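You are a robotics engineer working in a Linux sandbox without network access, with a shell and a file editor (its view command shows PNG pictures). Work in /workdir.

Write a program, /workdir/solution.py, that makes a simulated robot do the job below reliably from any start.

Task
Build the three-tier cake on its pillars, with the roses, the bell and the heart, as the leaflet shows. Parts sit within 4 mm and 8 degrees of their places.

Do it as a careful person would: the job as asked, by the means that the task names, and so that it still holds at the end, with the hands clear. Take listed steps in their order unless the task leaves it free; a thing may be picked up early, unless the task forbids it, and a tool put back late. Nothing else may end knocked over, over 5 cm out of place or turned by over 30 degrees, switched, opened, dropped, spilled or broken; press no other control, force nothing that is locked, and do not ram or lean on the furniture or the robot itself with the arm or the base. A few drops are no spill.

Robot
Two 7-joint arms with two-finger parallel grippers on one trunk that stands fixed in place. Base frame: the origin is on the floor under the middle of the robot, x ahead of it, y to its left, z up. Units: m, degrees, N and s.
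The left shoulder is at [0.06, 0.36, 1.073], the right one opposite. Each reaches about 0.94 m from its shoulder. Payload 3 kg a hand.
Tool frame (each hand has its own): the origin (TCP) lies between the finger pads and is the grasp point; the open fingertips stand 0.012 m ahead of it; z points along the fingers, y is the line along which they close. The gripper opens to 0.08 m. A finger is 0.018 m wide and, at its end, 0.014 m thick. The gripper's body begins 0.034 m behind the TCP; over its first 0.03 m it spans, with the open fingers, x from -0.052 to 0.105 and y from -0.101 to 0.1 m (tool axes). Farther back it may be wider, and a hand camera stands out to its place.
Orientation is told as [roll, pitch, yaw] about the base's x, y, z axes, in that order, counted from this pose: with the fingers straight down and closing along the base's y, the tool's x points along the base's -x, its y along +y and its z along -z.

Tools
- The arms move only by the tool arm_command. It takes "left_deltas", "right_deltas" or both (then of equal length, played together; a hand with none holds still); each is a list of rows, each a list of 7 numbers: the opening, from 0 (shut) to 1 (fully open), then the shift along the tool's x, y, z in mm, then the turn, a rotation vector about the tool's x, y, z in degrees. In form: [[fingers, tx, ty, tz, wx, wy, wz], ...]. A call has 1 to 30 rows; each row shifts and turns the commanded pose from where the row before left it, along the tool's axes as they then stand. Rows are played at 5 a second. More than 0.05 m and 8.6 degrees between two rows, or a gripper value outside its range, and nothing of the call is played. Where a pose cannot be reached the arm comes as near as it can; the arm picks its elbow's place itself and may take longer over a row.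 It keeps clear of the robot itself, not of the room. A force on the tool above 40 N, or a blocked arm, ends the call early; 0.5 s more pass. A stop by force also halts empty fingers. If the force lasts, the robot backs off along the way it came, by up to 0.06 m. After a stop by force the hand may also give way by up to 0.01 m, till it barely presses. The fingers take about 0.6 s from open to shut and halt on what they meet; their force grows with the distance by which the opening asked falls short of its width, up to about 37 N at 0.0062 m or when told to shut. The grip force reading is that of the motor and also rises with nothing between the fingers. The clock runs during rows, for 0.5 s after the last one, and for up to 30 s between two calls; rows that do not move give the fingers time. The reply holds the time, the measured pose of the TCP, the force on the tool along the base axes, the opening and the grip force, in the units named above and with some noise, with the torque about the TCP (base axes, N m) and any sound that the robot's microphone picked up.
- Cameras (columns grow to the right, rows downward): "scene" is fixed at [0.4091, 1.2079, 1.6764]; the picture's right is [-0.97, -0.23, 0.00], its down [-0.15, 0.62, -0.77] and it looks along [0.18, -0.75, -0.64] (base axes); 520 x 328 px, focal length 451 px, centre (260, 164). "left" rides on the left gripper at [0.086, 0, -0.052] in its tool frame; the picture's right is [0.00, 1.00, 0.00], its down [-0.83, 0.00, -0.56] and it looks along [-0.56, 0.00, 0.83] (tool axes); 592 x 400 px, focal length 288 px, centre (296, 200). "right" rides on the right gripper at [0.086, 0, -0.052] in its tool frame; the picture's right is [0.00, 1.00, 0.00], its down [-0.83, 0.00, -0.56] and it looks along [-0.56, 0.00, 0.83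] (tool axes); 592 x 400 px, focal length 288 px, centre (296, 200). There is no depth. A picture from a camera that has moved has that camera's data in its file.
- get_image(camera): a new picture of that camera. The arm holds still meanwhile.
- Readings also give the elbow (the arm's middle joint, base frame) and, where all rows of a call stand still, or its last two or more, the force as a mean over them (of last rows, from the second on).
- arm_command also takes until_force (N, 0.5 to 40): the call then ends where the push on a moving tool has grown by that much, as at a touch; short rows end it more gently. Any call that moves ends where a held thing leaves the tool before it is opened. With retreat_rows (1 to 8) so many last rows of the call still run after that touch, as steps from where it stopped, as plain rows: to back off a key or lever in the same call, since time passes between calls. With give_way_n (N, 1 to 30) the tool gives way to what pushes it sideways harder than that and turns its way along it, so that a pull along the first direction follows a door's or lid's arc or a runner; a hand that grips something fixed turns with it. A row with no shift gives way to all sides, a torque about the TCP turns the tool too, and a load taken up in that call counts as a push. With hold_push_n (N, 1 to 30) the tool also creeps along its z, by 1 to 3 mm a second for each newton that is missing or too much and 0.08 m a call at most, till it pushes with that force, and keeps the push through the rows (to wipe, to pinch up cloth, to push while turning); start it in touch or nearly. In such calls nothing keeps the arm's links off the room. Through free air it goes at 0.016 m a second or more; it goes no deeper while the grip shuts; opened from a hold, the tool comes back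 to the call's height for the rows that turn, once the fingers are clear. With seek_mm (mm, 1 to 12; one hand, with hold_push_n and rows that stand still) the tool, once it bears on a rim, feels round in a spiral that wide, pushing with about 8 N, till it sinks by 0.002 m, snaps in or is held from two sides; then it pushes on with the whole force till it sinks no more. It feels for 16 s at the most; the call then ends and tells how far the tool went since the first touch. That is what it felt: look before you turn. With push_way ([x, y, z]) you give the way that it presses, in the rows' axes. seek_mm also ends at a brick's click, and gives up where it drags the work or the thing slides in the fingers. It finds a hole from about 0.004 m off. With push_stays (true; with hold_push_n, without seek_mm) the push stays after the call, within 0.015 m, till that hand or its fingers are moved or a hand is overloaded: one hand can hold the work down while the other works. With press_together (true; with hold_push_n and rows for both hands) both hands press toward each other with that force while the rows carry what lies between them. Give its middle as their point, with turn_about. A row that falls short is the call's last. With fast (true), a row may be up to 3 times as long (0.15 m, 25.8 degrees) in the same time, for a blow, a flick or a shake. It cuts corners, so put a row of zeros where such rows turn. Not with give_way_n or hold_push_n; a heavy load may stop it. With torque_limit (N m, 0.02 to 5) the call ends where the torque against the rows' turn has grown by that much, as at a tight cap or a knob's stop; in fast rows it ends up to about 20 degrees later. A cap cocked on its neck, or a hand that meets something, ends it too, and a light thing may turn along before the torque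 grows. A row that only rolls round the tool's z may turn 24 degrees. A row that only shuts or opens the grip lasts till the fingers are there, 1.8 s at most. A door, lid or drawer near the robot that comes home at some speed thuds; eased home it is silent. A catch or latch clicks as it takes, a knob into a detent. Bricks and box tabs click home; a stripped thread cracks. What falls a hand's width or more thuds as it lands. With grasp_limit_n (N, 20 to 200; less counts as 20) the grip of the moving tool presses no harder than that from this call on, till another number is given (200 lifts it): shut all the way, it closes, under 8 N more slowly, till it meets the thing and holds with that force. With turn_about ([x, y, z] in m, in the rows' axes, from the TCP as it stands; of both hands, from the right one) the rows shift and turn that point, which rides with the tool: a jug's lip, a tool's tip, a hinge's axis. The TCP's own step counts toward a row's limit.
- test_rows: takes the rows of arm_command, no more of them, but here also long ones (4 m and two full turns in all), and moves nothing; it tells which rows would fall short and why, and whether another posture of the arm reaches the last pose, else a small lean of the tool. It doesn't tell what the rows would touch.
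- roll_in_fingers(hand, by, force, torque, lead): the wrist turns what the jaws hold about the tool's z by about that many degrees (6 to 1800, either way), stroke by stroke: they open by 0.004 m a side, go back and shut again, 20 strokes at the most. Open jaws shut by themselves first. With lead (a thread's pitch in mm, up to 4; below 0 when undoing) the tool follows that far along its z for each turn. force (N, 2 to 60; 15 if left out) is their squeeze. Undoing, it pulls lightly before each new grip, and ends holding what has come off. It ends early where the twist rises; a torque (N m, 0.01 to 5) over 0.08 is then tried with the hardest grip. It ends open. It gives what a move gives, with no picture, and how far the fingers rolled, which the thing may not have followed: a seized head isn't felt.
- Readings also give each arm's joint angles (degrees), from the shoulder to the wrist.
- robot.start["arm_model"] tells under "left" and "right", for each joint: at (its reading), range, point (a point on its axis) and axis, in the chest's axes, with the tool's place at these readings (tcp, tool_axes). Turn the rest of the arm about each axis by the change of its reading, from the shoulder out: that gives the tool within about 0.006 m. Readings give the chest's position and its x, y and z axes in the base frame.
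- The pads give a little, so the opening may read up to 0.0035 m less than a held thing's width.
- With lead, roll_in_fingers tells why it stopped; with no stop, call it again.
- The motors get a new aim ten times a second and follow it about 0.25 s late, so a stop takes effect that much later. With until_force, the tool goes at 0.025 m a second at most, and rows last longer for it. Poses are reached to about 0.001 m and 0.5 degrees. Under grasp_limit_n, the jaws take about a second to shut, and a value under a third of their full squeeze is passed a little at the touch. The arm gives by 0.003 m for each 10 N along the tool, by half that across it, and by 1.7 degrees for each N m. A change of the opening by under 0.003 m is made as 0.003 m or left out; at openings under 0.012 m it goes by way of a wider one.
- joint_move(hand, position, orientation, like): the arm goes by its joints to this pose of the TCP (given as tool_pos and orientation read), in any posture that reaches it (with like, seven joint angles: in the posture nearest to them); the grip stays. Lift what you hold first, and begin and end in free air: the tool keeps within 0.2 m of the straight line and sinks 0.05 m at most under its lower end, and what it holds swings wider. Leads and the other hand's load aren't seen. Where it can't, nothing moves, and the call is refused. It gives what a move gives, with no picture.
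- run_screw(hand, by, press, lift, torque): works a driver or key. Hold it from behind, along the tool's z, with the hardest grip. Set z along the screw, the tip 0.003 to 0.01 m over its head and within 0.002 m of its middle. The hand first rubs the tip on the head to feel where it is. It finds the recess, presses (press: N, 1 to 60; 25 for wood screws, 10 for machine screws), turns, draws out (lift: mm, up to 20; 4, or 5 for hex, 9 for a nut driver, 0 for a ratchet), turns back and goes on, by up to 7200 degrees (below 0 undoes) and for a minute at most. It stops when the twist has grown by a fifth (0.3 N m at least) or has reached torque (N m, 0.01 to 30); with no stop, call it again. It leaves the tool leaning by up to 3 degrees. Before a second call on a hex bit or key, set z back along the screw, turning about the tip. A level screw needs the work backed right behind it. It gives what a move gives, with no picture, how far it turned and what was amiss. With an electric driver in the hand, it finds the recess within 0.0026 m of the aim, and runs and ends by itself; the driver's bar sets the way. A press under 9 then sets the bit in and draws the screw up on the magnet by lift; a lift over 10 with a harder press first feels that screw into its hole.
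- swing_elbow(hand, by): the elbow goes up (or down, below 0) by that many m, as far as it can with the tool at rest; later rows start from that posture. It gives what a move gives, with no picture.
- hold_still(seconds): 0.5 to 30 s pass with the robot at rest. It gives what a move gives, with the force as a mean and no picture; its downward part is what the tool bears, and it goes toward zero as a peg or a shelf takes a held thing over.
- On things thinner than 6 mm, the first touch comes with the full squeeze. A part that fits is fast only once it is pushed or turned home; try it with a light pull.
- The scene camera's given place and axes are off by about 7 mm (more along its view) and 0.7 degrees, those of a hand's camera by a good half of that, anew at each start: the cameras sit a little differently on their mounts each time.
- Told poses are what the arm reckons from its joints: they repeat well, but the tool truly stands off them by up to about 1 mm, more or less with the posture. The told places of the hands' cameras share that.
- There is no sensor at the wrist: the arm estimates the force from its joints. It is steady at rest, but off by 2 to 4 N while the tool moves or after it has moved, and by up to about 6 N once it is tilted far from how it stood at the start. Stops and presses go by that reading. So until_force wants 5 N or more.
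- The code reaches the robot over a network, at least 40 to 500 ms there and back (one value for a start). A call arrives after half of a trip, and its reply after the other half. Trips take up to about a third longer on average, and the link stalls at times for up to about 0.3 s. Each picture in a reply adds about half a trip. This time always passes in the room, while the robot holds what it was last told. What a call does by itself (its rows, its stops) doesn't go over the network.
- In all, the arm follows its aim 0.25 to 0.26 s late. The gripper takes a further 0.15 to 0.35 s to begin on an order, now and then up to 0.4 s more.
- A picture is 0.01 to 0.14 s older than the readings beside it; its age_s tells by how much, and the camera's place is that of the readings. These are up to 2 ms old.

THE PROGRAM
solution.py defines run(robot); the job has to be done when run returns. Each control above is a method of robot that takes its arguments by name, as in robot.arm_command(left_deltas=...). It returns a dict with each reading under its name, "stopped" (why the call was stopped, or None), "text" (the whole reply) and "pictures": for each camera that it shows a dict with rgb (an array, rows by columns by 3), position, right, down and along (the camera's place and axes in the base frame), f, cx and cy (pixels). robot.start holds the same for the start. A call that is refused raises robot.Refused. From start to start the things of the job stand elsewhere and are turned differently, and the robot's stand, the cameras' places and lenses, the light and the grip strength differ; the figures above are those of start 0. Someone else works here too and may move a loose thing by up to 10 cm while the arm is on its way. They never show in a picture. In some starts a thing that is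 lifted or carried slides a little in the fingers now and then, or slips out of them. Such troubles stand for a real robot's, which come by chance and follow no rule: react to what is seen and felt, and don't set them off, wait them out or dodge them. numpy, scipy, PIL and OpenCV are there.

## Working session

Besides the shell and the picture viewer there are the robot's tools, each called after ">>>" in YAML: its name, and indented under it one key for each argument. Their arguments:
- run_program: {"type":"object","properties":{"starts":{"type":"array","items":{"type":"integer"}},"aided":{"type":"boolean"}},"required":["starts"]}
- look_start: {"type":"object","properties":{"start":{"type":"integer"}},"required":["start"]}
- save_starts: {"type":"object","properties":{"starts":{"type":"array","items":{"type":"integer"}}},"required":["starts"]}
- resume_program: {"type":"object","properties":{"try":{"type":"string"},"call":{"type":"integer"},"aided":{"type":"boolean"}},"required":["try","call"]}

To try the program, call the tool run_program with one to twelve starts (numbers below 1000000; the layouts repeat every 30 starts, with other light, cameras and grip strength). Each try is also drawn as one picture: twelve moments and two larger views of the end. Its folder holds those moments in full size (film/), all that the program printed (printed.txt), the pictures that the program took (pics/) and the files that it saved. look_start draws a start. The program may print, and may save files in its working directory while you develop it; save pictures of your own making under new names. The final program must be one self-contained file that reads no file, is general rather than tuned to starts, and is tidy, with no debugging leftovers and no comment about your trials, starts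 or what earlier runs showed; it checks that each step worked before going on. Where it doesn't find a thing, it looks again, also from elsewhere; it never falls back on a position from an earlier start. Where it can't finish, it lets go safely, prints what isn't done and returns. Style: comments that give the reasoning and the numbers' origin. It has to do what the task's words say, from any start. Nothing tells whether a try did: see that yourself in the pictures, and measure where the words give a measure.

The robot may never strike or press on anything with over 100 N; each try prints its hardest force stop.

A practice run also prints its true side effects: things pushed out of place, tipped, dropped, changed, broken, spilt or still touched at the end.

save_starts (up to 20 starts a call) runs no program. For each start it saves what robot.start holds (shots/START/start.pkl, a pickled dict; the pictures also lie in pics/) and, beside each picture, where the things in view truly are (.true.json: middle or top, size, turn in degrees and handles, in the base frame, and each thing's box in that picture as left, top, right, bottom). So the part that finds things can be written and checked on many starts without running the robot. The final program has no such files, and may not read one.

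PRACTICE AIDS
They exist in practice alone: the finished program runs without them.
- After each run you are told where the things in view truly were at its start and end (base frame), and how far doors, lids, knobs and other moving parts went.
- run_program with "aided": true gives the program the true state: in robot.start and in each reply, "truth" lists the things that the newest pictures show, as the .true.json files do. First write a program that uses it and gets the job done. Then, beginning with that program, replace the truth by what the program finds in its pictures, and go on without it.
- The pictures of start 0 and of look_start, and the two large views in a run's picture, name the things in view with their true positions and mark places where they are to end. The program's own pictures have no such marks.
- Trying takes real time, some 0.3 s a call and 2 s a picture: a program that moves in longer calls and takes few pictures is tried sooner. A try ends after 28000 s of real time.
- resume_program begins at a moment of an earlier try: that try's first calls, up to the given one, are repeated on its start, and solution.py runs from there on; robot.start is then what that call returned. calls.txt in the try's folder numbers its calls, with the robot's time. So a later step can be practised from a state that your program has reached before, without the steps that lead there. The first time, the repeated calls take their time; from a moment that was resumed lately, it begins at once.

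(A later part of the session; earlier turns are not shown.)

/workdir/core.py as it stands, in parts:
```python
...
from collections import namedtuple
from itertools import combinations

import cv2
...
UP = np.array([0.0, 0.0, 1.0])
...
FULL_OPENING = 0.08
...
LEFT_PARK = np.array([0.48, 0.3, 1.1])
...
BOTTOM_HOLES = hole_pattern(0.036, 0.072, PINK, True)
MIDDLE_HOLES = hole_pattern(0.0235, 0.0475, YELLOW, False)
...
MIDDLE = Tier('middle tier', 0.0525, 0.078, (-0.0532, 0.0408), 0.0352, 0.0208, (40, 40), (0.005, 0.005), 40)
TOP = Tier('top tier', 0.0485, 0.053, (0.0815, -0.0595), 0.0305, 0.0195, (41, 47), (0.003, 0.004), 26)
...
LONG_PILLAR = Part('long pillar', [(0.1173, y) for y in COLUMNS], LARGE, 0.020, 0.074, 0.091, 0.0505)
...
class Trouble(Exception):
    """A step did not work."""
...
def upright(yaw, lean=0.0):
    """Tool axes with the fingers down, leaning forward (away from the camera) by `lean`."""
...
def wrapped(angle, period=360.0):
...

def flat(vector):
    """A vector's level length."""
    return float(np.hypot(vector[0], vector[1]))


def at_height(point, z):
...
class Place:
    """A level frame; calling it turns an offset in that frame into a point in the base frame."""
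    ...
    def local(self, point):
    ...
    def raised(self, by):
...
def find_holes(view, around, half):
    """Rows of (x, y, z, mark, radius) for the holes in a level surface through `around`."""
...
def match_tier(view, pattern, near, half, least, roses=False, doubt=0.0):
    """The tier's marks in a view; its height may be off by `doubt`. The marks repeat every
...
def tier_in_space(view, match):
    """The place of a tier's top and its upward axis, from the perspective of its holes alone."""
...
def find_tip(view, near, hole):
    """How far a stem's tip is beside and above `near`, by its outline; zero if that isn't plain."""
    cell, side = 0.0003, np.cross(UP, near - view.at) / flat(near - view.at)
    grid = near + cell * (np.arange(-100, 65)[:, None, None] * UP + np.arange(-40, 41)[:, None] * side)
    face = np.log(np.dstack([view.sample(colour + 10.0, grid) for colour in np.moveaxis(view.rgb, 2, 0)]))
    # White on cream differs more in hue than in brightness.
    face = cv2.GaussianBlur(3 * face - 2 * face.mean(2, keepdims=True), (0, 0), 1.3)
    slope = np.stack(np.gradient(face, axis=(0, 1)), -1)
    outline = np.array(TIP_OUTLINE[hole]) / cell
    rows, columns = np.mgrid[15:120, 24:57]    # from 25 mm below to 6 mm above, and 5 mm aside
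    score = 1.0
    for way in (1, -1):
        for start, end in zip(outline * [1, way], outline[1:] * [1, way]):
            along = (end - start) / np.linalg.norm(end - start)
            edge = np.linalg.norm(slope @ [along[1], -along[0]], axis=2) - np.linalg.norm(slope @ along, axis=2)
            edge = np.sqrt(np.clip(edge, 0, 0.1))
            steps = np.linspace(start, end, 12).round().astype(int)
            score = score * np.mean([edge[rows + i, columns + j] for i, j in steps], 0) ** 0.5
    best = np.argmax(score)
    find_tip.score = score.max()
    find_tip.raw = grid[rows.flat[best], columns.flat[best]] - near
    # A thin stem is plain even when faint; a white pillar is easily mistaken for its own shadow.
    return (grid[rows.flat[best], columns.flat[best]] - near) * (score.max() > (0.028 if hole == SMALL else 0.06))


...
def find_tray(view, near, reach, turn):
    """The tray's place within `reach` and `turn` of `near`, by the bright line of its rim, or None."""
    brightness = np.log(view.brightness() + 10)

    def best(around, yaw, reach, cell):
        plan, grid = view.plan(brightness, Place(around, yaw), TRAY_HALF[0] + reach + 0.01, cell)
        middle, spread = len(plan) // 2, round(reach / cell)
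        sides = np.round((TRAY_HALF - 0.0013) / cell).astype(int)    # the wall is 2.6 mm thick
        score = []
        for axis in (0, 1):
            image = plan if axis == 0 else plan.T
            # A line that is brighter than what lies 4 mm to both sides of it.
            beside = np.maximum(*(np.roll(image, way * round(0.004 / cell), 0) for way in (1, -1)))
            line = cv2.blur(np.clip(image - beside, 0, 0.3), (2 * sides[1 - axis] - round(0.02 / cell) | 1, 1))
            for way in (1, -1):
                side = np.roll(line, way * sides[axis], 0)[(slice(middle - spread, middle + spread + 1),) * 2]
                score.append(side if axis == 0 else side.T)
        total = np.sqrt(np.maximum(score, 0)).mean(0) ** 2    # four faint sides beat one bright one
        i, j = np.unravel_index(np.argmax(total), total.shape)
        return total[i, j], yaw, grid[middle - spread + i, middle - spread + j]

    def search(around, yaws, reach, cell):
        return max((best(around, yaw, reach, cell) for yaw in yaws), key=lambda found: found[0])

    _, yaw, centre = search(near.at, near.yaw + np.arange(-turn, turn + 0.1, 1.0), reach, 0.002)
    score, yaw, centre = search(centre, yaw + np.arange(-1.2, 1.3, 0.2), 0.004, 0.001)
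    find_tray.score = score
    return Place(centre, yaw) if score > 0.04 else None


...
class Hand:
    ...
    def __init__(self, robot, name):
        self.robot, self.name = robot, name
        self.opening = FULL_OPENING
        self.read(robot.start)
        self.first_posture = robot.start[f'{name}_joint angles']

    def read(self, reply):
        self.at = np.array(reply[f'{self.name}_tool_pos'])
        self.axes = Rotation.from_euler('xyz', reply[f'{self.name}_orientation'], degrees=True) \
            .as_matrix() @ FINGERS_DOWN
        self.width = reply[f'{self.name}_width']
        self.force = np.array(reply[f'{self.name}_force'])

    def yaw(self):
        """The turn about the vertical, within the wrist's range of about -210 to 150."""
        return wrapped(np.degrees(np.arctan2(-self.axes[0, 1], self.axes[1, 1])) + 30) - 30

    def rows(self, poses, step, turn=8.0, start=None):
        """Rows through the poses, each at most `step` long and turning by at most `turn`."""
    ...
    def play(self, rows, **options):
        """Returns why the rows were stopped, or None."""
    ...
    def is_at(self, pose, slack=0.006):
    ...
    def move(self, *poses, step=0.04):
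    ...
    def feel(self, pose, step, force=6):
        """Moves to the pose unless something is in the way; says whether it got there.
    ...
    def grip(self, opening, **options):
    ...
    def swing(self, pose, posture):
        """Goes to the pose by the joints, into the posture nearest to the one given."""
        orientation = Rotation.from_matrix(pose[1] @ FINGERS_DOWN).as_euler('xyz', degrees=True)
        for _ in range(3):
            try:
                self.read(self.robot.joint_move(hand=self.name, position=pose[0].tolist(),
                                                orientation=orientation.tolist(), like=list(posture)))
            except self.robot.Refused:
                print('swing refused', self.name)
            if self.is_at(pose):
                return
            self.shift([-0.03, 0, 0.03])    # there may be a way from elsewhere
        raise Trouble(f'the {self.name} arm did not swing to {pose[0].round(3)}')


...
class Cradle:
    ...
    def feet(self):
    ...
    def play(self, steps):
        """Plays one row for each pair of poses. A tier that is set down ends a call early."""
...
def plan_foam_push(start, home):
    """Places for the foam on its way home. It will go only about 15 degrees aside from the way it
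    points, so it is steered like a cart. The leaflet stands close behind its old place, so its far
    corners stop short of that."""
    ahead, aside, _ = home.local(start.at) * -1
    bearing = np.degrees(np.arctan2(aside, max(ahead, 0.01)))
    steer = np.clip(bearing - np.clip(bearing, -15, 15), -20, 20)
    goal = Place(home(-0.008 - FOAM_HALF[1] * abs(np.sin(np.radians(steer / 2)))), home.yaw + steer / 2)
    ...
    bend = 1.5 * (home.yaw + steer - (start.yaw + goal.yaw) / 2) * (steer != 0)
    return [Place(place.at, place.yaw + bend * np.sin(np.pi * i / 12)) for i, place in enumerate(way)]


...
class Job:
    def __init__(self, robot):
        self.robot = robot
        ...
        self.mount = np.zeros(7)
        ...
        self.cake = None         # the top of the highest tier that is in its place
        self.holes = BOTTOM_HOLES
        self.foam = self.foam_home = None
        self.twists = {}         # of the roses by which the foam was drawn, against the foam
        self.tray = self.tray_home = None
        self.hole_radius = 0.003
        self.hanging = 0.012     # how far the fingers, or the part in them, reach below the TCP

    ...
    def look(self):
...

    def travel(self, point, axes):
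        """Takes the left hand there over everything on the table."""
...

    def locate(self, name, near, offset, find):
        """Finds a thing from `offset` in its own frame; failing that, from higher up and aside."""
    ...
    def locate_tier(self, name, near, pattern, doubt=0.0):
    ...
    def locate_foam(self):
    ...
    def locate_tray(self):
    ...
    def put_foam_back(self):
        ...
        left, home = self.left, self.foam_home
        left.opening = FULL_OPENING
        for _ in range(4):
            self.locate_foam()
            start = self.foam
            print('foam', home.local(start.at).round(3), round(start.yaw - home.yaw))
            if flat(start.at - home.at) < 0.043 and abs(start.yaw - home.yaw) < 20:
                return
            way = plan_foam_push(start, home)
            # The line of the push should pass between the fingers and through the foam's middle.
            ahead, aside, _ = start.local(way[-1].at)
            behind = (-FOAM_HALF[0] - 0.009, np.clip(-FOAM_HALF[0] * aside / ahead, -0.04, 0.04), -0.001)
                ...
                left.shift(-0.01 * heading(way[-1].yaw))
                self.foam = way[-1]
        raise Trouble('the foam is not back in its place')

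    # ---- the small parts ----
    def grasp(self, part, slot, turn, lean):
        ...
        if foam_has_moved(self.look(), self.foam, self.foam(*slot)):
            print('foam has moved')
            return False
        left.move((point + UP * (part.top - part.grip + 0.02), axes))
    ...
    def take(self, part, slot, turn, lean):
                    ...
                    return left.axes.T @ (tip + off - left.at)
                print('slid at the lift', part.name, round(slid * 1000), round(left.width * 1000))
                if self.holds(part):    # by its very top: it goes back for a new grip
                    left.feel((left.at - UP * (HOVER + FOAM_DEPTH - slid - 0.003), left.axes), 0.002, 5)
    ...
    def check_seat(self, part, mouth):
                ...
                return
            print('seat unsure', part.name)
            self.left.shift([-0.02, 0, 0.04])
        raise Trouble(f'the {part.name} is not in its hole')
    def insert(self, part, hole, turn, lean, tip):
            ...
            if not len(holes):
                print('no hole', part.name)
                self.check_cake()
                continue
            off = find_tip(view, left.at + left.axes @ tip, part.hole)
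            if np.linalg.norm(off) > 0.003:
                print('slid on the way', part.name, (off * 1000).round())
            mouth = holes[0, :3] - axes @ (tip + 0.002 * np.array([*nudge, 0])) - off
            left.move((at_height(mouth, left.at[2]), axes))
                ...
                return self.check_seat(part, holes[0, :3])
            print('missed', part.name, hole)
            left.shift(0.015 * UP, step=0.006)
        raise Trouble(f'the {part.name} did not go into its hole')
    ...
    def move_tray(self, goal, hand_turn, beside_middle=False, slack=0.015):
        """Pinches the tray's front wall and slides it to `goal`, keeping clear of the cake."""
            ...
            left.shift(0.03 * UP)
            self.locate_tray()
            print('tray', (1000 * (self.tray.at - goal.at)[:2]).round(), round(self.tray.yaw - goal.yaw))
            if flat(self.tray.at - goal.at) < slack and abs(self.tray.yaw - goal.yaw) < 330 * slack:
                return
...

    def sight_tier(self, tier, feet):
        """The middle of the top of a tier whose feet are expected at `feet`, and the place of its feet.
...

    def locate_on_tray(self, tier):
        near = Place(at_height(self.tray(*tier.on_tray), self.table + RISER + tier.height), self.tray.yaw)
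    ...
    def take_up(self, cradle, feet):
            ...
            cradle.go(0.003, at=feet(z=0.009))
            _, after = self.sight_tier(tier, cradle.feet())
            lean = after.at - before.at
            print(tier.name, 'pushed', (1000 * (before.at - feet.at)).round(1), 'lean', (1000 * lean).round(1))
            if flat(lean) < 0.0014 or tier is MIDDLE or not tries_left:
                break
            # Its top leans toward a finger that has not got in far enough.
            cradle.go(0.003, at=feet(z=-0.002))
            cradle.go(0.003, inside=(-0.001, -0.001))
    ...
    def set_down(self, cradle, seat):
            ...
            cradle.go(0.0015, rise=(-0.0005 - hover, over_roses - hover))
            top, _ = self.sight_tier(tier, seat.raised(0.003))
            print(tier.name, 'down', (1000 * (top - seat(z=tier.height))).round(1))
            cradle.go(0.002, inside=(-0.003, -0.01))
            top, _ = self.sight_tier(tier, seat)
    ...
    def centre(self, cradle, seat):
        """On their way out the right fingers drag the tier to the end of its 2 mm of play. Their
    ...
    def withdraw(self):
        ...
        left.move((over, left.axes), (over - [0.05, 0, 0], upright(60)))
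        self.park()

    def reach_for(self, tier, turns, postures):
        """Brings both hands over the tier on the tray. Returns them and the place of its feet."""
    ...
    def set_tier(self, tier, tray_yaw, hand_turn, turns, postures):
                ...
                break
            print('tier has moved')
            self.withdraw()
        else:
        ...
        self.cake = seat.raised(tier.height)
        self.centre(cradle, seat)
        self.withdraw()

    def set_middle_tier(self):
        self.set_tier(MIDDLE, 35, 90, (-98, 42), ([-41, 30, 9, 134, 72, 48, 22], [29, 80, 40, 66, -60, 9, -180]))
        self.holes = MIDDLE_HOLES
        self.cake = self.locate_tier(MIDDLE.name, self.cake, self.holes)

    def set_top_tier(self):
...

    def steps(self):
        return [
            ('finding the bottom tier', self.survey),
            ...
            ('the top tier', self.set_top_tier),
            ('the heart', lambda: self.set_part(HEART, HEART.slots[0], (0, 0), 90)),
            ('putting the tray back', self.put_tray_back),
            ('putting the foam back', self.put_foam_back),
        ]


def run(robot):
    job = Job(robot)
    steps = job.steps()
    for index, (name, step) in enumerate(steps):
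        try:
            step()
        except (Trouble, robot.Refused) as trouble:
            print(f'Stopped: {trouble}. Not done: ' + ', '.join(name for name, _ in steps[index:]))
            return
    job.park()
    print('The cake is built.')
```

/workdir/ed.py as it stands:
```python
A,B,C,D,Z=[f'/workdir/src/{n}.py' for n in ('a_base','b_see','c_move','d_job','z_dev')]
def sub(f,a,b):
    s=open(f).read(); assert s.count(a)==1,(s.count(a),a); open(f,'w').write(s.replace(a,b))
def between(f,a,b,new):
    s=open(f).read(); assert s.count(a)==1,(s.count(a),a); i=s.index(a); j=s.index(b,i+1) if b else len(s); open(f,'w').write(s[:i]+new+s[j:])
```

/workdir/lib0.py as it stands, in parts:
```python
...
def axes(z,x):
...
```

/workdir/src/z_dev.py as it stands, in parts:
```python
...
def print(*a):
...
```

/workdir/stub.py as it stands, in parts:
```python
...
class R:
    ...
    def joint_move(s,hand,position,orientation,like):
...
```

```bash
cd /workdir && rm -rf src_038 && cp -r src src_038 && python3 - <<'E'
from ed import *
# --- seeing
sub(B,"""    best = np.argmax(score)
    find_tip.score = score.max()
    find_tip.raw = grid[rows.flat[best], columns.flat[best]] - near
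""","""    score[rows > 108] *= 0.6    # a part slides down far more readily than up
    best = np.argmax(score)
""")
sub(B,"    find_tray.score = score\n","")
# --- moving
sub(C,"""        self.width = reply[f'{self.name}_width']
""","""        self.joints = reply[f'{self.name}_joint angles']
        self.width = reply[f'{self.name}_width']
""")
sub(C,"        self.first_posture = robot.start[f'{name}_joint angles']\n","        self.first_posture = self.joints\n")
sub(C,"""    def yaw(self):
        \"\"\"The turn about the vertical, within the wrist's range of about -210 to 150.\"\"\"
        return wrapped(np.degrees(np.arctan2(-self.axes[0, 1], self.axes[1, 1])) + 30) - 30

""","")
sub(A,"""def flat(vector):""","""def yaw_of(axes):
    \"\"\"A hand's turn about the vertical, within the wrist's range of about -210 to 150.\"\"\"
    return wrapped(np.degrees(np.arctan2(-axes[0, 1], axes[1, 1])) + 30) - 30


def flat(vector):""")
sub(C,"""            try:
                self.read(self.robot.joint_move(hand=self.name, position=pose[0].tolist(),
                                                orientation=orientation.tolist(), like=list(posture)))
            except self.robot.Refused:
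                print('swing refused', self.name)
            if self.is_at(pose):
                return
""","""            with suppress(self.robot.Refused):
                self.read(self.robot.joint_move(hand=self.name, position=pose[0].tolist(),
                                                orientation=orientation.tolist(), like=list(posture)))
            if self.is_at(pose):
                return
""")
sub(A,"from itertools import combinations\n","from contextlib import suppress\nfrom itertools import combinations\n")
# --- job
between(D,"    def travel(self, point, axes):","    def locate(self, name",'''    def way_over(self, point, axes):
        """Poses that take the left hand there over everything on the table."""
        left = self.left
        tallest = self.cake.at[2] + LONG_PILLAR.top - LONG_PILLAR.depth if self.cake else 0
        height = max(tallest + 0.02 + self.hanging, point[2]) if flat(point - left.at) > 0.01 else point[2]
        poses = [(at_height(left.at, height), left.axes)] if left.at[2] < height - 0.005 else []
        yaws = yaw_of(left.axes), yaw_of(axes)
        if np.ptp(yaws) > 150:    # the short way round might lead past the wrist's stop
            poses.append((at_height((left.at + point) / 2, height), upright(np.mean(yaws))))
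        if point[2] < height:
            poses.append((at_height(point, height), axes))
        return poses + [(point, axes)]

    def park(self):
        """Takes the left hand into free air, and its arm back into its first posture."""
        left, pose = self.left, (LEFT_PARK, upright(0))
        left.play(left.rows(self.way_over(*pose), 0.04))
        if left.at[2] < LEFT_PARK[2] - 0.05:
            raise Trouble('the left hand did not get into free air')
        left.swing(pose, left.first_posture)

    def travel(self, point, axes):
        """The arm picks its own posture and may drift to a joint's stop; then it starts afresh."""
        try:
            self.left.move(*self.way_over(point, axes))
        except Trouble:
            self.park()
            self.left.move(*self.way_over(point, axes))

''')
sub(D,"""        left.opening = FULL_OPENING
        for _ in range(4):
            self.locate_foam()
            start = self.foam
            print('foam', home.local(start.at).round(3), round(start.yaw - home.yaw))
            if flat(start.at - home.at) < 0.043 and abs(start.yaw - home.yaw) < 20:
                return
""","""        left.opening = FULL_OPENING
        self.park()
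        for tries_left in (4, 3, 2, 1, 0):
            self.locate_foam()
            start = self.foam
            if flat(start.at - home.at) < 0.043 and abs(start.yaw - home.yaw) < 20:
                return
            if not tries_left:
                raise Trouble('the foam is not back in its place')
""")
sub(D,"""                self.foam = way[-1]
        raise Trouble('the foam is not back in its place')
""","""                self.foam = way[-1]
""")
sub(D,"            print('foam has moved')\n","")
sub(D,"                print('slid at the lift', part.name, round(slid * 1000), round(left.width * 1000))\n","                print(f'The {part.name} has slipped at the lift and is taken again.')\n")
sub(D,"            print('seat unsure', part.name)\n","")
sub(D,"                print('no hole', part.name)\n","")
sub(D,"""            if np.linalg.norm(off) > 0.003:
                print('slid on the way', part.name, (off * 1000).round())
""","")
sub(D,"            print('missed', part.name, hole)\n","            print(f'The {part.name} has missed its hole and is aimed again.')\n")
sub(D,"            print('tray', (1000 * (self.tray.at - goal.at)[:2]).round(), round(self.tray.yaw - goal.yaw))\n","")
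sub(D,"""        self.locate_tray()
        self.move_tray(Place([self.tray.at[0]""","""        self.park()
        self.locate_tray()
        self.move_tray(Place([self.tray.at[0]""")
sub(D,"            print('tier has moved')\n","")
sub(D,"HEART.slots[0], (0, 0), 90)","HEART.slots[0], (0, 0), -90)")
E
grep -n "print\|\.yaw()" src/[a-d]_*.py
```

```text
src/d_job.py:225:                print(f'The {part.name} has slipped at the lift and is taken again.')
src/d_job.py:279:            print(f'The {part.name} has missed its hole and is aimed again.')
src/d_job.py:413:            print(tier.name, 'pushed', (1000 * (before.at - feet.at)).round(1), 'lean', (1000 * lean).round(1))
src/d_job.py:447:            print(tier.name, 'down', (1000 * (top - seat(z=tier.height))).round(1))
src/d_job.py:450:            print(tier.name, 'free', (1000 * (top - seat(z=tier.height))).round(1))
src/d_job.py:468:            print(tier.name, 'short', (1000 * short).round(1), (1000 * (feet.at - seat.at)).round(1))
src/d_job.py:578:            print(f'Stopped: {trouble}. Not done: ' + ', '.join(name for name, _ in steps[index:]))
src/d_job.py:581:    print('The cake is built.')
```

```bash
cd /workdir && python3 - <<'E'
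from ed import *
between(D,"    def sight_tier(self, tier, feet):","    def locate_on_tray",'''    def sight_top_hole(self, feet):
        """The camera's place and the top tier's one hole, as it appears at the expected height."""
        view = self.look()
        holes = find_holes(view, feet(z=TOP.height), 0.025)
        if len(holes) != 1:
            raise Trouble(f'the {TOP.name} is not where it should be')
        return view.at, holes[0]

    def sight_tier(self, tier, feet):
        """The middle of the top of a tier whose feet are expected at `feet`, and the place of its feet.

        The top tier's hole gives its distance by its size, but neither its turn nor its tilt.
        """
        if tier is TOP:
            camera, hole = self.sight_top_hole(feet)
            top = camera + (hole[:3] - camera) * self.hole_radius / hole[4]
            return top, Place(hole[:3] - tier.height * UP, feet.yaw)
        view = self.look()
        match = match_tier(view, MIDDLE_HOLES, feet.raised(tier.height), 0.08, 2)
        if not match:
            raise Trouble(f'the {tier.name} is not where it should be')
        top, axis = tier_in_space(view, match)
        return top.at, Place(top.at - tier.height * axis, top.yaw)

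''')
sub(D,"""            print(tier.name, 'pushed', (1000 * (before.at - feet.at)).round(1), 'lean', (1000 * lean).round(1))
""","")
sub(D,"""            if flat(lean) < 0.0014 or tier is MIDDLE or not tries_left:
                break
            # Its top leans toward a finger that has not got in far enough.
""","""            if flat(lean) < 0.0014 or tier is MIDDLE or not tries_left:
                break
            # The top tier has little rim to spare. It leans toward a finger that is not in far enough.
""")
sub(D,"""        self.sight_tier(tier, cradle.feet())
        if tier is TOP:
            self.hole_radius = self.seen_radius
        return feet
""","""        if self.sight_tier(tier, cradle.feet())[0][2] < feet.at[2] + tier.height + 0.035:
            raise Trouble(f'the {tier.name} was not lifted')
        if tier is TOP:    # its height is known now, which tells how large its hole looks in this light
            self.hole_radius = self.sight_top_hole(cradle.feet())[1][4]
        return feet
""")
sub(D,"""            top, _ = self.sight_tier(tier, seat.raised(0.003))
            print(tier.name, 'down', (1000 * (top - seat(z=tier.height))).round(1))
""","")
sub(D,"""            print(tier.name, 'free', (1000 * (top - seat(z=tier.height))).round(1))
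""","")
sub(D,"""            print(tier.name, 'short', (1000 * short).round(1), (1000 * (feet.at - seat.at)).round(1))
""","")
sub(D,"""        self.centre(cradle, seat)
""","""        # The two storeys' play should not add up, so the top tier makes up for half the middle one's.
        self.centre(cradle, Place(seat.at - self.off_axis / 2, seat.yaw))
""")
sub(D,"""        self.holes = MIDDLE_HOLES
        self.cake = self.locate_tier(MIDDLE.name, self.cake, self.holes)
""","""        seat, self.holes = self.cake, MIDDLE_HOLES
        self.cake = self.locate_tier(MIDDLE.name, seat, self.holes)
        if flat(self.cake.at - seat.at) < 0.004:    # any more, and the whole cake has been moved
            self.off_axis = at_height(self.cake.at - seat.at, 0)
""")
sub(D,"""        self.holes = BOTTOM_HOLES
""","""        self.holes = BOTTOM_HOLES
        self.off_axis = np.zeros(3)    # of the middle tier, against the bottom one
""")
sub(D,"        self.hole_radius = 0.003\n","        self.hole_radius = 0.003    # of the top tier's hole\n")
between(D,"    def steps(self):","    def steps(self):\n" if False else "        return [\n            ('finding",'''    # ---- the whole ----

    def give_up(self):
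        """Lowers what the left hand still holds until it touches, lets it go and clears the table."""
        left = self.left
        if left.opening == 0:
            if left.width > 0.001:
                left.feel((at_height(left.at, self.table + 0.016), left.axes), 0.002, 5)
            left.grip(left.width + 0.012)
        self.hanging = 0.012
        self.park()

    def steps(self):
''')
between(D,"def run(robot):",None,'''def run(robot):
    job = Job(robot)
    steps = job.steps()
    try:
        while steps:
            steps[0][1]()
            steps.pop(0)
        print('The cake is built.')
    except (Trouble, robot.Refused) as trouble:
        print(f'Stopped: {trouble}. Not done: ' + ', '.join(name for name, _ in steps))
        with suppress(Trouble, robot.Refused):
            job.give_up()
''')
sub(D,"""            ('putting the foam back', self.put_foam_back),
""","""            ('putting the foam back', self.put_foam_back),
            ('taking the hand away', self.park),
""")
E
python3 build.py && python3 -m pyflakes core.py 2>&1 | head; awk 'length>115' core.py
```

```text
python3.13: No module named pyflakes
```

>>> run_program:
  starts: [60,61,62,63,64,65,66,67,68,69,70,71]

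```text
start 60: the program ran to its end; ended at 1022 s after 499 calls; force stops 0; side effects: none; picture: runs/039_start60/film.png
truly, at the start (base frame, m): bottom cake tier middle [0.716, 0.183, 0.773], turned -87.0 degrees; middle cake tier middle [0.647, 0.536, 0.794], turned -89.0 degrees; top cake tier middle [0.783, 0.438, 0.792], turned -89.0 degrees; large sugar rose middle [0.603, -0.013, 0.766], turned -89.0 degrees; small sugar rose middle [0.66, -0.011, 0.764], turned -89.0 degrees; short pillar middle [0.776, -0.008, 0.78], turned -89.0 degrees; long pillar middle [0.836, -0.007, 0.789], turned -89.0 degrees; large sugar rose middle [0.604, -0.075, 0.766], turned -89.0 degrees; small sugar rose middle [0.661, -0.073, 0.764], turned -89.0 degrees; short pillar middle [0.777, -0.07, 0.78], turned -89.0 degrees; long pillar middle [0.837, -0.069, 0.789], turned -89.0 degrees; large sugar rose middle [0.605, -0.137, 0.766], turned -89.0 degrees; small sugar rose middle [0.663, -0.135, 0.764], turned -89.0 degrees; short pillar middle [0.778, -0.132, 0.78], turned -89.0 degrees; long pillar middle [0.838, -0.131, 0.789], turned -89.0 degrees; large sugar rose middle [0.607, -0.198, 0.766], turned -89.0 degrees
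truly, at the end (base frame, m): bottom cake tier middle [0.716, 0.183, 0.773], turned -87.0 degrees; middle cake tier middle [0.716, 0.183, 0.868], turned -88.0 degrees; top cake tier middle [0.716, 0.183, 0.949], turned -87.0 degrees; large sugar rose middle [0.788, 0.187, 0.806], turned -87.0 degrees; small sugar rose middle [0.763, 0.185, 0.893], turned -87.0 degrees; long pillar middle [0.75, 0.221, 0.802], turned -86.0 degrees; large sugar rose middle [0.712, 0.255, 0.806], turned -86.0 degrees; small sugar rose middle [0.714, 0.231, 0.893], turned -87.0 degrees; short pillar middle [0.692, 0.206, 0.895], turned -87.0 degrees; large sugar rose middle [0.72, 0.111, 0.806], turned -87.0 degrees; long pillar middle [0.677, 0.217, 0.802], turned -86.0 degrees; large sugar rose middle [0.644, 0.179, 0.806], turned -87.0 degrees; small sugar rose middle [0.668, 0.181, 0.893], turned -88.0 degrees; short pillar middle [0.738, 0.208, 0.895], turned -89.0 degrees; heart topper middle [0.716, 0.183, 0.982], turned -87.0 degrees
The cake is built.
calls 499

start 61: the program ran to its end; ended at 946 s after 511 calls; force stops 0; side effects: none; picture: runs/039_start61/film.png
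truly, at the start (base frame, m): bottom cake tier middle [0.738, 0.193, 0.773], turned -99.0 degrees; middle cake tier middle [0.708, 0.578, 0.794], turned -79.0 degrees; top cake tier middle [0.859, 0.504, 0.792], turned -79.0 degrees; large sugar rose middle [0.588, -0.058, 0.766], turned -81.0 degrees; small sugar rose middle [0.644, -0.048, 0.764], turned -81.0 degrees; short pillar middle [0.759, -0.03, 0.78], turned -81.0 degrees; long pillar middle [0.818, -0.021, 0.789], turned -81.0 degrees; large sugar rose middle [0.597, -0.119, 0.766], turned -81.0 degrees; small sugar rose middle [0.654, -0.109, 0.764], turned -81.0 degrees; short pillar middle [0.768, -0.091, 0.78], turned -81.0 degrees; long pillar middle [0.828, -0.082, 0.789], turned -81.0 degrees; large sugar rose middle [0.607, -0.18, 0.766], turned -81.0 degrees; small sugar rose middle [0.663, -0.171, 0.764], turned -81.0 degrees; short pillar middle [0.778, -0.153, 0.78], turned -81.0 degrees; long pillar middle [0.837, -0.143, 0.789], turned -81.0 degrees; large sugar rose middle [0.617, -0.241, 0.766], turned -81.0 degrees
truly, at the end (base frame, m): bottom cake tier middle [0.738, 0.193, 0.773], turned -99.0 degrees; middle cake tier middle [0.737, 0.193, 0.868], turned -99.0 degrees; top cake tier middle [0.737, 0.194, 0.949], turned -99.0 degrees; large sugar rose middle [0.809, 0.182, 0.806], turned -99.0 degrees; large sugar rose middle [0.749, 0.265, 0.806], turned -99.0 degrees; small sugar rose middle [0.744, 0.24, 0.893], turned -99.0 degrees; short pillar middle [0.717, 0.22, 0.895], turned -99.0 degrees; long pillar middle [0.767, 0.152, 0.802], turned -101.0 degrees; large sugar rose middle [0.727, 0.122, 0.806], turned -99.0 degrees; long pillar middle [0.707, 0.235, 0.802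], turned -101.0 degrees; large sugar rose middle [0.666, 0.205, 0.806], turned -100.0 degrees; small sugar rose middle [0.69, 0.2, 0.893], turned -99.0 degrees; heart topper middle [0.737, 0.194, 0.982], turned -99.0 degrees
The cake is built.
calls 511

start 62: the program ran to its end; ended at 944 s after 515 calls; force stops 1, the hardest at 40 N; side effects: none; picture: runs/039_start62/film.png
truly, at the start (base frame, m): bottom cake tier middle [0.712, 0.213, 0.773], turned -95.0 degrees; middle cake tier middle [0.757, 0.578, 0.794], turned -96.0 degrees; top cake tier middle [0.881, 0.464, 0.792], turned -96.0 degrees; large sugar rose middle [0.595, 0.002, 0.766], turned -89.0 degrees; small sugar rose middle [0.652, 0.003, 0.764], turned -89.0 degrees; short pillar middle [0.768, 0.005, 0.78], turned -89.0 degrees; long pillar middle [0.828, 0.005, 0.789], turned -89.0 degrees; large sugar rose middle [0.595, -0.06, 0.766], turned -89.0 degrees; small sugar rose middle [0.652, -0.059, 0.764], turned -89.0 degrees; short pillar middle [0.768, -0.057, 0.78], turned -89.0 degrees; long pillar middle [0.828, -0.057, 0.789], turned -89.0 degrees; large sugar rose middle [0.596, -0.122, 0.766], turned -89.0 degrees; small sugar rose middle [0.653, -0.121, 0.764], turned -89.0 degrees; short pillar middle [0.769, -0.119, 0.78], turned -89.0 degrees; long pillar middle [0.829, -0.119, 0.789], turned -89.0 degrees; large sugar rose middle [0.597, -0.184, 0.766], turned -89.0 degrees
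truly, at the end (base frame, m): bottom cake tier middle [0.712, 0.213, 0.773], turned -95.0 degrees; middle cake tier middle [0.711, 0.214, 0.868], turned -95.0 degrees; top cake tier middle [0.71, 0.215, 0.949], turned -93.0 degrees; large sugar rose middle [0.706, 0.142, 0.806], turned -95.0 degrees; small sugar rose middle [0.707, 0.167, 0.893], turned -96.0 degrees; short pillar middle [0.686, 0.193, 0.895], turned -94.0 degrees; large sugar rose middle [0.64, 0.22, 0.806], turned -95.0 degrees; small sugar rose middle [0.664, 0.219, 0.893], turned -95.0 degrees; long pillar middle [0.673, 0.18, 0.802], turned -94.0 degrees; heart topper middle [0.71, 0.214, 0.982], turned -93.0 degrees
  509 ['put_foam_back', 'g']  stopped in row 12 (left hand): the force on the tool passed its limit  [-1. -1.  1.]
The cake is built.
calls 515

start 63: the program ran to its end; ended at 900 s after 514 calls; force stops 0; side effects: none; picture: runs/039_start63/film.png
truly, at the start (base frame, m): bottom cake tier middle [0.759, 0.196, 0.773], turned -88.0 degrees; middle cake tier middle [0.686, 0.544, 0.794], turned -88.0 degrees; top cake tier middle [0.824, 0.448, 0.792], turned -88.0 degrees; large sugar rose middle [0.62, 0.009, 0.766], turned -94.0 degrees; small sugar rose middle [0.677, 0.005, 0.764], turned -94.0 degrees; short pillar middle [0.793, -0.004, 0.78], turned -94.0 degrees; long pillar middle [0.853, -0.008, 0.789], turned -94.0 degrees; large sugar rose middle [0.615, -0.053, 0.766], turned -94.0 degrees; small sugar rose middle [0.672, -0.057, 0.764], turned -94.0 degrees; short pillar middle [0.788, -0.066, 0.78], turned -94.0 degrees; long pillar middle [0.848, -0.07, 0.789], turned -94.0 degrees; large sugar rose middle [0.611, -0.115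, 0.766], turned -94.0 degrees; small sugar rose middle [0.668, -0.119, 0.764], turned -94.0 degrees; short pillar middle [0.784, -0.127, 0.78], turned -94.0 degrees; long pillar middle [0.843, -0.132, 0.789], turned -94.0 degrees; large sugar rose middle [0.606, -0.177, 0.766], turned -94.0 degrees
truly, at the end (base frame, m): bottom cake tier middle [0.759, 0.196, 0.773], turned -88.0 degrees; middle cake tier middle [0.76, 0.196, 0.868], turned -89.0 degrees; top cake tier middle [0.76, 0.195, 0.949], turned -88.0 degrees; large sugar rose middle [0.757, 0.268, 0.806], turned -88.0 degrees; small sugar rose middle [0.758, 0.243, 0.893], turned -89.0 degrees; large sugar rose middle [0.761, 0.124, 0.806], turned -88.0 degrees; heart topper middle [0.759, 0.194, 0.982], turned -88.0 degrees
The cake is built.
calls 514

start 64: the program ran to its end; ended at 504 s after 310 calls; force stops 0; side effects: none; picture: runs/039_start64/film.png
truly, at the start (base frame, m): bottom cake tier middle [0.729, 0.196, 0.773], turned -84.0 degrees; middle cake tier middle [0.661, 0.566, 0.794], turned -88.0 degrees; top cake tier middle [0.8, 0.471, 0.792], turned -88.0 degrees; large sugar rose middle [0.592, -0.001, 0.766], turned -91.0 degrees; small sugar rose middle [0.649, -0.002, 0.764], turned -91.0 degrees; short pillar middle [0.765, -0.004, 0.78], turned -91.0 degrees; long pillar middle [0.825, -0.006, 0.789], turned -91.0 degrees; large sugar rose middle [0.591, -0.063, 0.766], turned -91.0 degrees; small sugar rose middle [0.648, -0.064, 0.764], turned -91.0 degrees; short pillar middle [0.764, -0.066, 0.78], turned -91.0 degrees; long pillar middle [0.824, -0.068, 0.789], turned -91.0 degrees; large sugar rose middle [0.589, -0.125, 0.766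], turned -91.0 degrees; small sugar rose middle [0.647, -0.126, 0.764], turned -91.0 degrees; short pillar middle [0.762, -0.128, 0.78], turned -91.0 degrees; long pillar middle [0.822, -0.13, 0.789], turned -91.0 degrees; large sugar rose middle [0.588, -0.187, 0.766], turned -91.0 degrees
truly, at the end (base frame, m): bottom cake tier middle [0.729, 0.196, 0.773], turned -84.0 degrees; middle cake tier middle [0.728, 0.197, 0.868], turned -84.0 degrees; top cake tier middle [0.678, 0.408, 0.792], turned -55.0 degrees; large sugar rose middle [0.8, 0.203, 0.806], turned -85.0 degrees; small sugar rose middle [0.775, 0.202, 0.893], turned -85.0 degrees; short pillar middle [0.662, 0.031, 0.78], turned -76.0 degrees; long pillar middle [0.761, 0.235, 0.802], turned -84.0 degrees; large sugar rose middle [0.722, 0.267, 0.806], turned -72.0 degrees; small sugar rose middle [0.723, 0.244, 0.893], turned -84.0 degrees; short pillar middle [0.657, -0.035, 0.78], turned -91.0 degrees; large sugar rose middle [0.736, 0.124, 0.806], turned -85.0 degrees; small sugar rose middle [0.652, 0.014, 0.779], turned -57.0 degrees; short pillar middle [0.656, -0.097, 0.78], turned -91.0 degrees; long pillar middle [0.689, 0.228, 0.802], turned -84.0 degrees; large sugar rose middle [0.657, 0.188, 0.806], turned -84.0 degrees; small sugar rose middle [0.538, -0.156, 0.764], turned -91.0 degrees
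  303 ['travel', 'insert'] small rose stopped in row 10 (left hand): the held thing left the tool; the comma [-0.  1.  1.]
Stopped: the small rose has slipped out. Not done: the small roses, the short pillars, the top tier, the heart, putting the tray back, putting the foam back, taking the hand away
calls 310

start 65: the program ran to its end; ended at 1042 s after 529 calls; force stops 0; side effects: none; picture: runs/039_start65/film.png
truly, at the start (base frame, m): bottom cake tier middle [0.746, 0.196, 0.773], turned -96.0 degrees; middle cake tier middle [0.724, 0.6, 0.794], turned -103.0 degrees; top cake tier middle [0.833, 0.472, 0.792], turned -103.0 degrees; large sugar rose middle [0.614, -0.038, 0.766], turned -87.0 degrees; small sugar rose middle [0.671, -0.035, 0.764], turned -87.0 degrees; short pillar middle [0.787, -0.029, 0.78], turned -87.0 degrees; long pillar middle [0.847, -0.026, 0.789], turned -87.0 degrees; large sugar rose middle [0.617, -0.1, 0.766], turned -87.0 degrees; small sugar rose middle [0.674, -0.097, 0.764], turned -87.0 degrees; short pillar middle [0.79, -0.091, 0.78], turned -87.0 degrees; long pillar middle [0.85, -0.088, 0.789], turned -87.0 degrees; large sugar rose middle [0.62, -0.162, 0.766], turned -87.0 degrees; small sugar rose middle [0.677, -0.159, 0.764], turned -87.0 degrees; short pillar middle [0.793, -0.153, 0.78], turned -87.0 degrees; long pillar middle [0.853, -0.15, 0.789], turned -87.0 degrees; large sugar rose middle [0.623, -0.224, 0.766], turned -87.0 degrees
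truly, at the end (base frame, m): bottom cake tier middle [0.746, 0.196, 0.773], turned -96.0 degrees; middle cake tier middle [0.746, 0.196, 0.868], turned -96.0 degrees; top cake tier middle [0.747, 0.195, 0.949], turned -95.0 degrees; large sugar rose middle [0.754, 0.267, 0.806], turned -96.0 degrees; small sugar rose middle [0.752, 0.243, 0.893], turned -96.0 degrees; short pillar middle [0.725, 0.222, 0.895], turned -97.0 degrees; large sugar rose middle [0.738, 0.124, 0.806], turned -90.0 degrees; long pillar middle [0.714, 0.235, 0.802], turned -96.0 degrees; large sugar rose middle [0.675, 0.203, 0.806], turned -96.0 degrees; small sugar rose middle [0.699, 0.201, 0.893], turned -97.0 degrees; short pillar middle [0.772, 0.216, 0.895], turned -96.0 degrees; heart topper middle [0.747, 0.195, 0.982], turned -96.0 degrees
The heart has missed its hole and is aimed again.
The heart has missed its hole and is aimed again.
The cake is built.
calls 529

start 66: the program ran to its end; ended at 77 s after 50 calls; force stops 0; side effects: none; picture: runs/039_start66/film.png
truly, at the start (base frame, m): bottom cake tier middle [0.717, 0.214, 0.773], turned -99.0 degrees; middle cake tier middle [0.755, 0.588, 0.794], turned -94.0 degrees; top cake tier middle [0.883, 0.479, 0.792], turned -94.0 degrees; large sugar rose middle [0.598, -0.015, 0.766], turned -92.0 degrees; small sugar rose middle [0.655, -0.017, 0.764], turned -92.0 degrees; short pillar middle [0.771, -0.02, 0.78], turned -92.0 degrees; long pillar middle [0.831, -0.022, 0.789], turned -92.0 degrees; large sugar rose middle [0.596, -0.077, 0.766], turned -92.0 degrees; small sugar rose middle [0.653, -0.079, 0.764], turned -92.0 degrees; short pillar middle [0.769, -0.082, 0.78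], turned -92.0 degrees; long pillar middle [0.829, -0.084, 0.789], turned -92.0 degrees; large sugar rose middle [0.594, -0.139, 0.766], turned -92.0 degrees; small sugar rose middle [0.651, -0.14, 0.764], turned -92.0 degrees; short pillar middle [0.767, -0.144, 0.78], turned -92.0 degrees; long pillar middle [0.827, -0.146, 0.789], turned -92.0 degrees; large sugar rose middle [0.592, -0.201, 0.766], turned -92.0 degrees
truly, at the end (base frame, m): bottom cake tier middle [0.717, 0.214, 0.773], turned -99.0 degrees; middle cake tier middle [0.755, 0.588, 0.794], turned -94.0 degrees; top cake tier middle [0.883, 0.479, 0.792], turned -94.0 degrees; large sugar rose middle [0.473, 0.019, 0.766], turned -91.0 degrees; small sugar rose middle [0.53, 0.018, 0.764], turned -91.0 degrees; short pillar middle [0.647, 0.016, 0.78], turned -91.0 degrees; long pillar middle [0.705, 0.016, 0.79], turned -91.0 degrees; large sugar rose middle [0.472, -0.043, 0.765], turned -92.0 degrees; small sugar rose middle [0.529, -0.043, 0.764], turned -91.0 degrees; short pillar middle [0.646, -0.046, 0.78], turned -91.0 degrees; long pillar middle [0.704, -0.049, 0.79], turned -91.0 degrees; large sugar rose middle [0.471, -0.105, 0.766], turned -91.0 degrees; small sugar rose middle [0.528, -0.105, 0.764], turned -91.0 degrees; short pillar middle [0.644, -0.108, 0.78], turned -91.0 degrees; long pillar middle [0.702, -0.111, 0.79], turned -91.0 degrees; large sugar rose middle [0.469, -0.167, 0.766], turned -91.0 degrees
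  43 ['travel', 'insert'] bell stopped in row 6 (left hand): the held thing left the tool; the comman [-0.  0.  0.]
Stopped: the bell has slipped out. Not done: the bell, the large roses, the long pillars, the middle tier, the small roses, the short pillars, the top tier, the heart, putting the tray back, putting the foam back, taking the hand away
calls 50

start 67: the program ran to its end; ended at 857 s after 541 calls; force stops 0; side effects: none; picture: runs/039_start67/film.png
truly, at the start (base frame, m): bottom cake tier middle [0.727, 0.2, 0.773], turned -99.0 degrees; middle cake tier middle [0.658, 0.594, 0.794], turned -88.0 degrees; top cake tier middle [0.797, 0.5, 0.792], turned -88.0 degrees; large sugar rose middle [0.579, -0.039, 0.766], turned -86.0 degrees; small sugar rose middle [0.636, -0.035, 0.764], turned -86.0 degrees; short pillar middle [0.752, -0.027, 0.78], turned -86.0 degrees; long pillar middle [0.812, -0.023, 0.789], turned -86.0 degrees; large sugar rose middle [0.584, -0.101, 0.766], turned -86.0 degrees; small sugar rose middle [0.64, -0.097, 0.764], turned -86.0 degrees; short pillar middle [0.756, -0.089, 0.78], turned -86.0 degrees; long pillar middle [0.816, -0.085, 0.789], turned -86.0 degrees; large sugar rose middle [0.587, -0.163, 0.766], turned -86.0 degrees; small sugar rose middle [0.645, -0.158, 0.764], turned -86.0 degrees; short pillar middle [0.76, -0.151, 0.78], turned -86.0 degrees; long pillar middle [0.82, -0.146, 0.789], turned -86.0 degrees; large sugar rose middle [0.592, -0.225, 0.766], turned -86.0 degrees
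truly, at the end (base frame, m): bottom cake tier middle [0.727, 0.2, 0.773], turned -99.0 degrees; middle cake tier middle [0.726, 0.201, 0.868], turned -100.0 degrees; top cake tier middle [0.727, 0.201, 0.949], turned -98.0 degrees; large sugar rose middle [0.738, 0.271, 0.806], turned -98.0 degrees; small sugar rose middle [0.733, 0.247, 0.893], turned -107.0 degrees; short pillar middle [0.706, 0.228, 0.895], turned -100.0 degrees; short pillar middle [0.699, 0.182, 0.895], turned -100.0 degrees; long pillar middle [0.697, 0.241, 0.802], turned -98.0 degrees; large sugar rose middle [0.656, 0.211, 0.806], turned -99.0 degrees; small sugar rose middle [0.679, 0.209, 0.893], turned -100.0 degrees; heart topper middle [0.727, 0.201, 0.982], turned -101.0 degrees
The long pillar has slipped at the lift and is taken again.
The short pillar has slipped at the lift and is taken again.
The cake is built.
calls 541

start 68: the program ran to its end; ended at 901 s after 513 calls; force stops 0; side effects: none; picture: runs/039_start68/film.png
truly, at the start (base frame, m): bottom cake tier middle [0.746, 0.221, 0.773], turned -87.0 degrees; middle cake tier middle [0.755, 0.576, 0.794], turned -96.0 degrees; top cake tier middle [0.878, 0.462, 0.792], turned -96.0 degrees; large sugar rose middle [0.593, -0.033, 0.766], turned -91.0 degrees; small sugar rose middle [0.65, -0.033, 0.764], turned -91.0 degrees; short pillar middle [0.766, -0.036, 0.78], turned -91.0 degrees; long pillar middle [0.826, -0.037, 0.789], turned -91.0 degrees; large sugar rose middle [0.591, -0.095, 0.766], turned -91.0 degrees; small sugar rose middle [0.649, -0.095, 0.764], turned -91.0 degrees; short pillar middle [0.765, -0.098, 0.78], turned -91.0 degrees; long pillar middle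 [0.824, -0.099, 0.789], turned -91.0 degrees; large sugar rose middle [0.59, -0.157, 0.766], turned -91.0 degrees; small sugar rose middle [0.647, -0.157, 0.764], turned -91.0 degrees; short pillar middle [0.763, -0.16, 0.78], turned -91.0 degrees; long pillar middle [0.823, -0.161, 0.789], turned -91.0 degrees; large sugar rose middle [0.589, -0.219, 0.766], turned -91.0 degrees
truly, at the end (base frame, m): bottom cake tier middle [0.746, 0.221, 0.773], turned -87.0 degrees; middle cake tier middle [0.747, 0.221, 0.868], turned -87.0 degrees; top cake tier middle [0.749, 0.221, 0.949], turned -87.0 degrees; large sugar rose middle [0.75, 0.149, 0.806], turned -87.0 degrees; small sugar rose middle [0.748, 0.174, 0.893], turned -87.0 degrees; short pillar middle [0.725, 0.196, 0.895], turned -90.0 degrees; large sugar rose middle [0.674, 0.217, 0.806], turned -86.0 degrees; small sugar rose middle [0.699, 0.219, 0.893], turned -87.0 degrees; long pillar middle [0.712, 0.182, 0.802], turned -89.0 degrees; heart topper middle [0.748, 0.221, 0.982], turned -87.0 degrees
The cake is built.
calls 513

start 69: the program ran to its end; ended at 1020 s after 524 calls; force stops 0; side effects: none; picture: runs/039_start69/film.png
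truly, at the start (base frame, m): bottom cake tier middle [0.746, 0.209, 0.773], turned -89.0 degrees; middle cake tier middle [0.787, 0.554, 0.794], turned -80.0 degrees; top cake tier middle [0.937, 0.479, 0.792], turned -80.0 degrees; large sugar rose middle [0.602, -0.035, 0.766], turned -93.0 degrees; small sugar rose middle [0.659, -0.037, 0.764], turned -93.0 degrees; short pillar middle [0.775, -0.043, 0.78], turned -93.0 degrees; long pillar middle [0.835, -0.046, 0.789], turned -93.0 degrees; large sugar rose middle [0.599, -0.097, 0.766], turned -93.0 degrees; small sugar rose middle [0.656, -0.099, 0.764], turned -93.0 degrees; short pillar middle [0.772, -0.105, 0.78], turned -93.0 degrees; long pillar middle [0.832, -0.108, 0.789], turned -93.0 degrees; large sugar rose middle [0.595, -0.159, 0.766], turned -93.0 degrees; small sugar rose middle [0.653, -0.161, 0.764], turned -93.0 degrees; short pillar middle [0.769, -0.167, 0.78], turned -93.0 degrees; long pillar middle [0.829, -0.17, 0.789], turned -93.0 degrees; large sugar rose middle [0.592, -0.221, 0.766], turned -93.0 degrees
truly, at the end (base frame, m): bottom cake tier middle [0.746, 0.209, 0.773], turned -89.0 degrees; middle cake tier middle [0.746, 0.209, 0.868], turned -89.0 degrees; top cake tier middle [0.745, 0.21, 0.949], turned -87.0 degrees; large sugar rose middle [0.748, 0.137, 0.806], turned -89.0 degrees; large sugar rose middle [0.675, 0.207, 0.806], turned -89.0 degrees; small sugar rose middle [0.698, 0.208, 0.893], turned -89.0 degrees; heart topper middle [0.746, 0.209, 0.982], turned -89.0 degrees
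The cake is built.
calls 524

start 70: the program ran to its end; ended at 736 s after 420 calls; force stops 0; side effects: none; picture: runs/039_start70/film.png
truly, at the start (base frame, m): bottom cake tier middle [0.734, 0.204, 0.773], turned -77.0 degrees; middle cake tier middle [0.672, 0.56, 0.794], turned -93.0 degrees; top cake tier middle [0.802, 0.453, 0.792], turned -93.0 degrees; large sugar rose middle [0.62, -0.045, 0.766], turned -90.0 degrees; small sugar rose middle [0.677, -0.045, 0.764], turned -90.0 degrees; short pillar middle [0.793, -0.045, 0.78], turned -90.0 degrees; long pillar middle [0.853, -0.046, 0.789], turned -90.0 degrees; large sugar rose middle [0.619, -0.107, 0.766], turned -90.0 degrees; small sugar rose middle [0.676, -0.107, 0.764], turned -90.0 degrees; short pillar middle [0.792, -0.107, 0.78], turned -90.0 degrees; long pillar middle [0.852, -0.108, 0.789], turned -90.0 degrees; large sugar rose middle [0.619, -0.169, 0.766], turned -90.0 degrees; small sugar rose middle [0.676, -0.169, 0.764], turned -90.0 degrees; short pillar middle [0.792, -0.169, 0.78], turned -90.0 degrees; long pillar middle [0.852, -0.17, 0.789], turned -90.0 degrees; large sugar rose middle [0.618, -0.231, 0.766], turned -90.0 degrees
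truly, at the end (base frame, m): bottom cake tier middle [0.734, 0.204, 0.773], turned -77.0 degrees; middle cake tier middle [0.734, 0.204, 0.868], turned -77.0 degrees; top cake tier middle [0.602, 0.36, 0.792], turned -128.0 degrees; small sugar rose middle [0.78, 0.215, 0.893], turned -77.0 degrees; short pillar middle [0.763, 0.186, 0.895], turned -77.0 degrees; long pillar middle [0.761, 0.247, 0.802], turned -78.0 degrees; large sugar rose middle [0.718, 0.275, 0.806], turned -78.0 degrees; small sugar rose middle [0.724, 0.25, 0.893], turned -76.0 degrees; short pillar middle [0.706, 0.221, 0.895], turned -77.0 degrees; large sugar rose middle [0.75, 0.134, 0.806], turned -77.0 degrees; small sugar rose middle [0.745, 0.158, 0.893], turned -76.0 degrees; short pillar middle [0.717, 0.175, 0.895], turned -77.0 degrees; long pillar middle [0.691, 0.231, 0.802], turned -78.0 degrees; large sugar rose middle [0.663, 0.189, 0.806], turned -77.0 degrees; small sugar rose middle [0.688, 0.193, 0.893], turned -76.0 degrees; short pillar middle [0.752, 0.231, 0.895], turned -76.0 degrees
Stopped: the right hand did not get to [0.428 0.312 1.058] (None). Not done: the top tier, the heart, putting the tray back, putting the foam back, taking the hand away
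calls 420

start 71: the program ran to its end; ended at 725 s after 430 calls; force stops 0; side effects: none; picture: runs/039_start71/film.png
truly, at the start (base frame, m): bottom cake tier middle [0.736, 0.226, 0.773], turned -85.0 degrees; middle cake tier middle [0.701, 0.575, 0.794], turned -70.0 degrees; top cake tier middle [0.862, 0.526, 0.792], turned -70.0 degrees; large sugar rose middle [0.585, -0.036, 0.766], turned -89.0 degrees; small sugar rose middle [0.642, -0.034, 0.764], turned -89.0 degrees; short pillar middle [0.758, -0.031, 0.78], turned -89.0 degrees; long pillar middle [0.818, -0.03, 0.789], turned -89.0 degrees; large sugar rose middle [0.587, -0.098, 0.766], turned -89.0 degrees; small sugar rose middle [0.644, -0.096, 0.764], turned -89.0 degrees; short pillar middle [0.76, -0.093, 0.78], turned -89.0 degrees; long pillar middle [0.82, -0.092, 0.789], turned -89.0 degrees; large sugar rose middle [0.588, -0.16, 0.766], turned -89.0 degrees; small sugar rose middle [0.645, -0.158, 0.764], turned -89.0 degrees; short pillar middle [0.761, -0.155, 0.78], turned -89.0 degrees; long pillar middle [0.821, -0.154, 0.789], turned -89.0 degrees; large sugar rose middle [0.59, -0.222, 0.766], turned -89.0 degrees
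truly, at the end (base frame, m): bottom cake tier middle [0.736, 0.226, 0.773], turned -85.0 degrees; middle cake tier middle [0.736, 0.227, 0.868], turned -84.0 degrees; top cake tier middle [0.592, 0.366, 0.792], turned -135.0 degrees; small sugar rose middle [0.782, 0.232, 0.893], turned -84.0 degrees; short pillar middle [0.762, 0.206, 0.895], turned -85.0 degrees; long pillar middle [0.768, 0.265, 0.802], turned -84.0 degrees; large sugar rose middle [0.729, 0.298, 0.806], turned -85.0 degrees; small sugar rose middle [0.731, 0.274, 0.893], turned -85.0 degrees; short pillar middle [0.71, 0.247, 0.895], turned -85.0 degrees; small sugar rose middle [0.741, 0.18, 0.893], turned -84.0 degrees; short pillar middle [0.715, 0.201, 0.895], turned -85.0 degrees; long pillar middle [0.697, 0.258, 0.802], turned -88.0 degrees; large sugar rose middle [0.664, 0.219, 0.806], turned -85.0 degrees; small sugar rose middle [0.688, 0.222, 0.893], turned -84.0 degrees; short pillar middle [0.757, 0.252, 0.895], turned -82.0 degrees; heart topper middle [0.583, -0.158, 0.78], turned -89.0 degrees
Stopped: the right hand did not get to [0.418 0.317 1.058] (None). Not done: the top tier, the heart, putting the tray back, putting the foam back, taking the hand away
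calls 430
```

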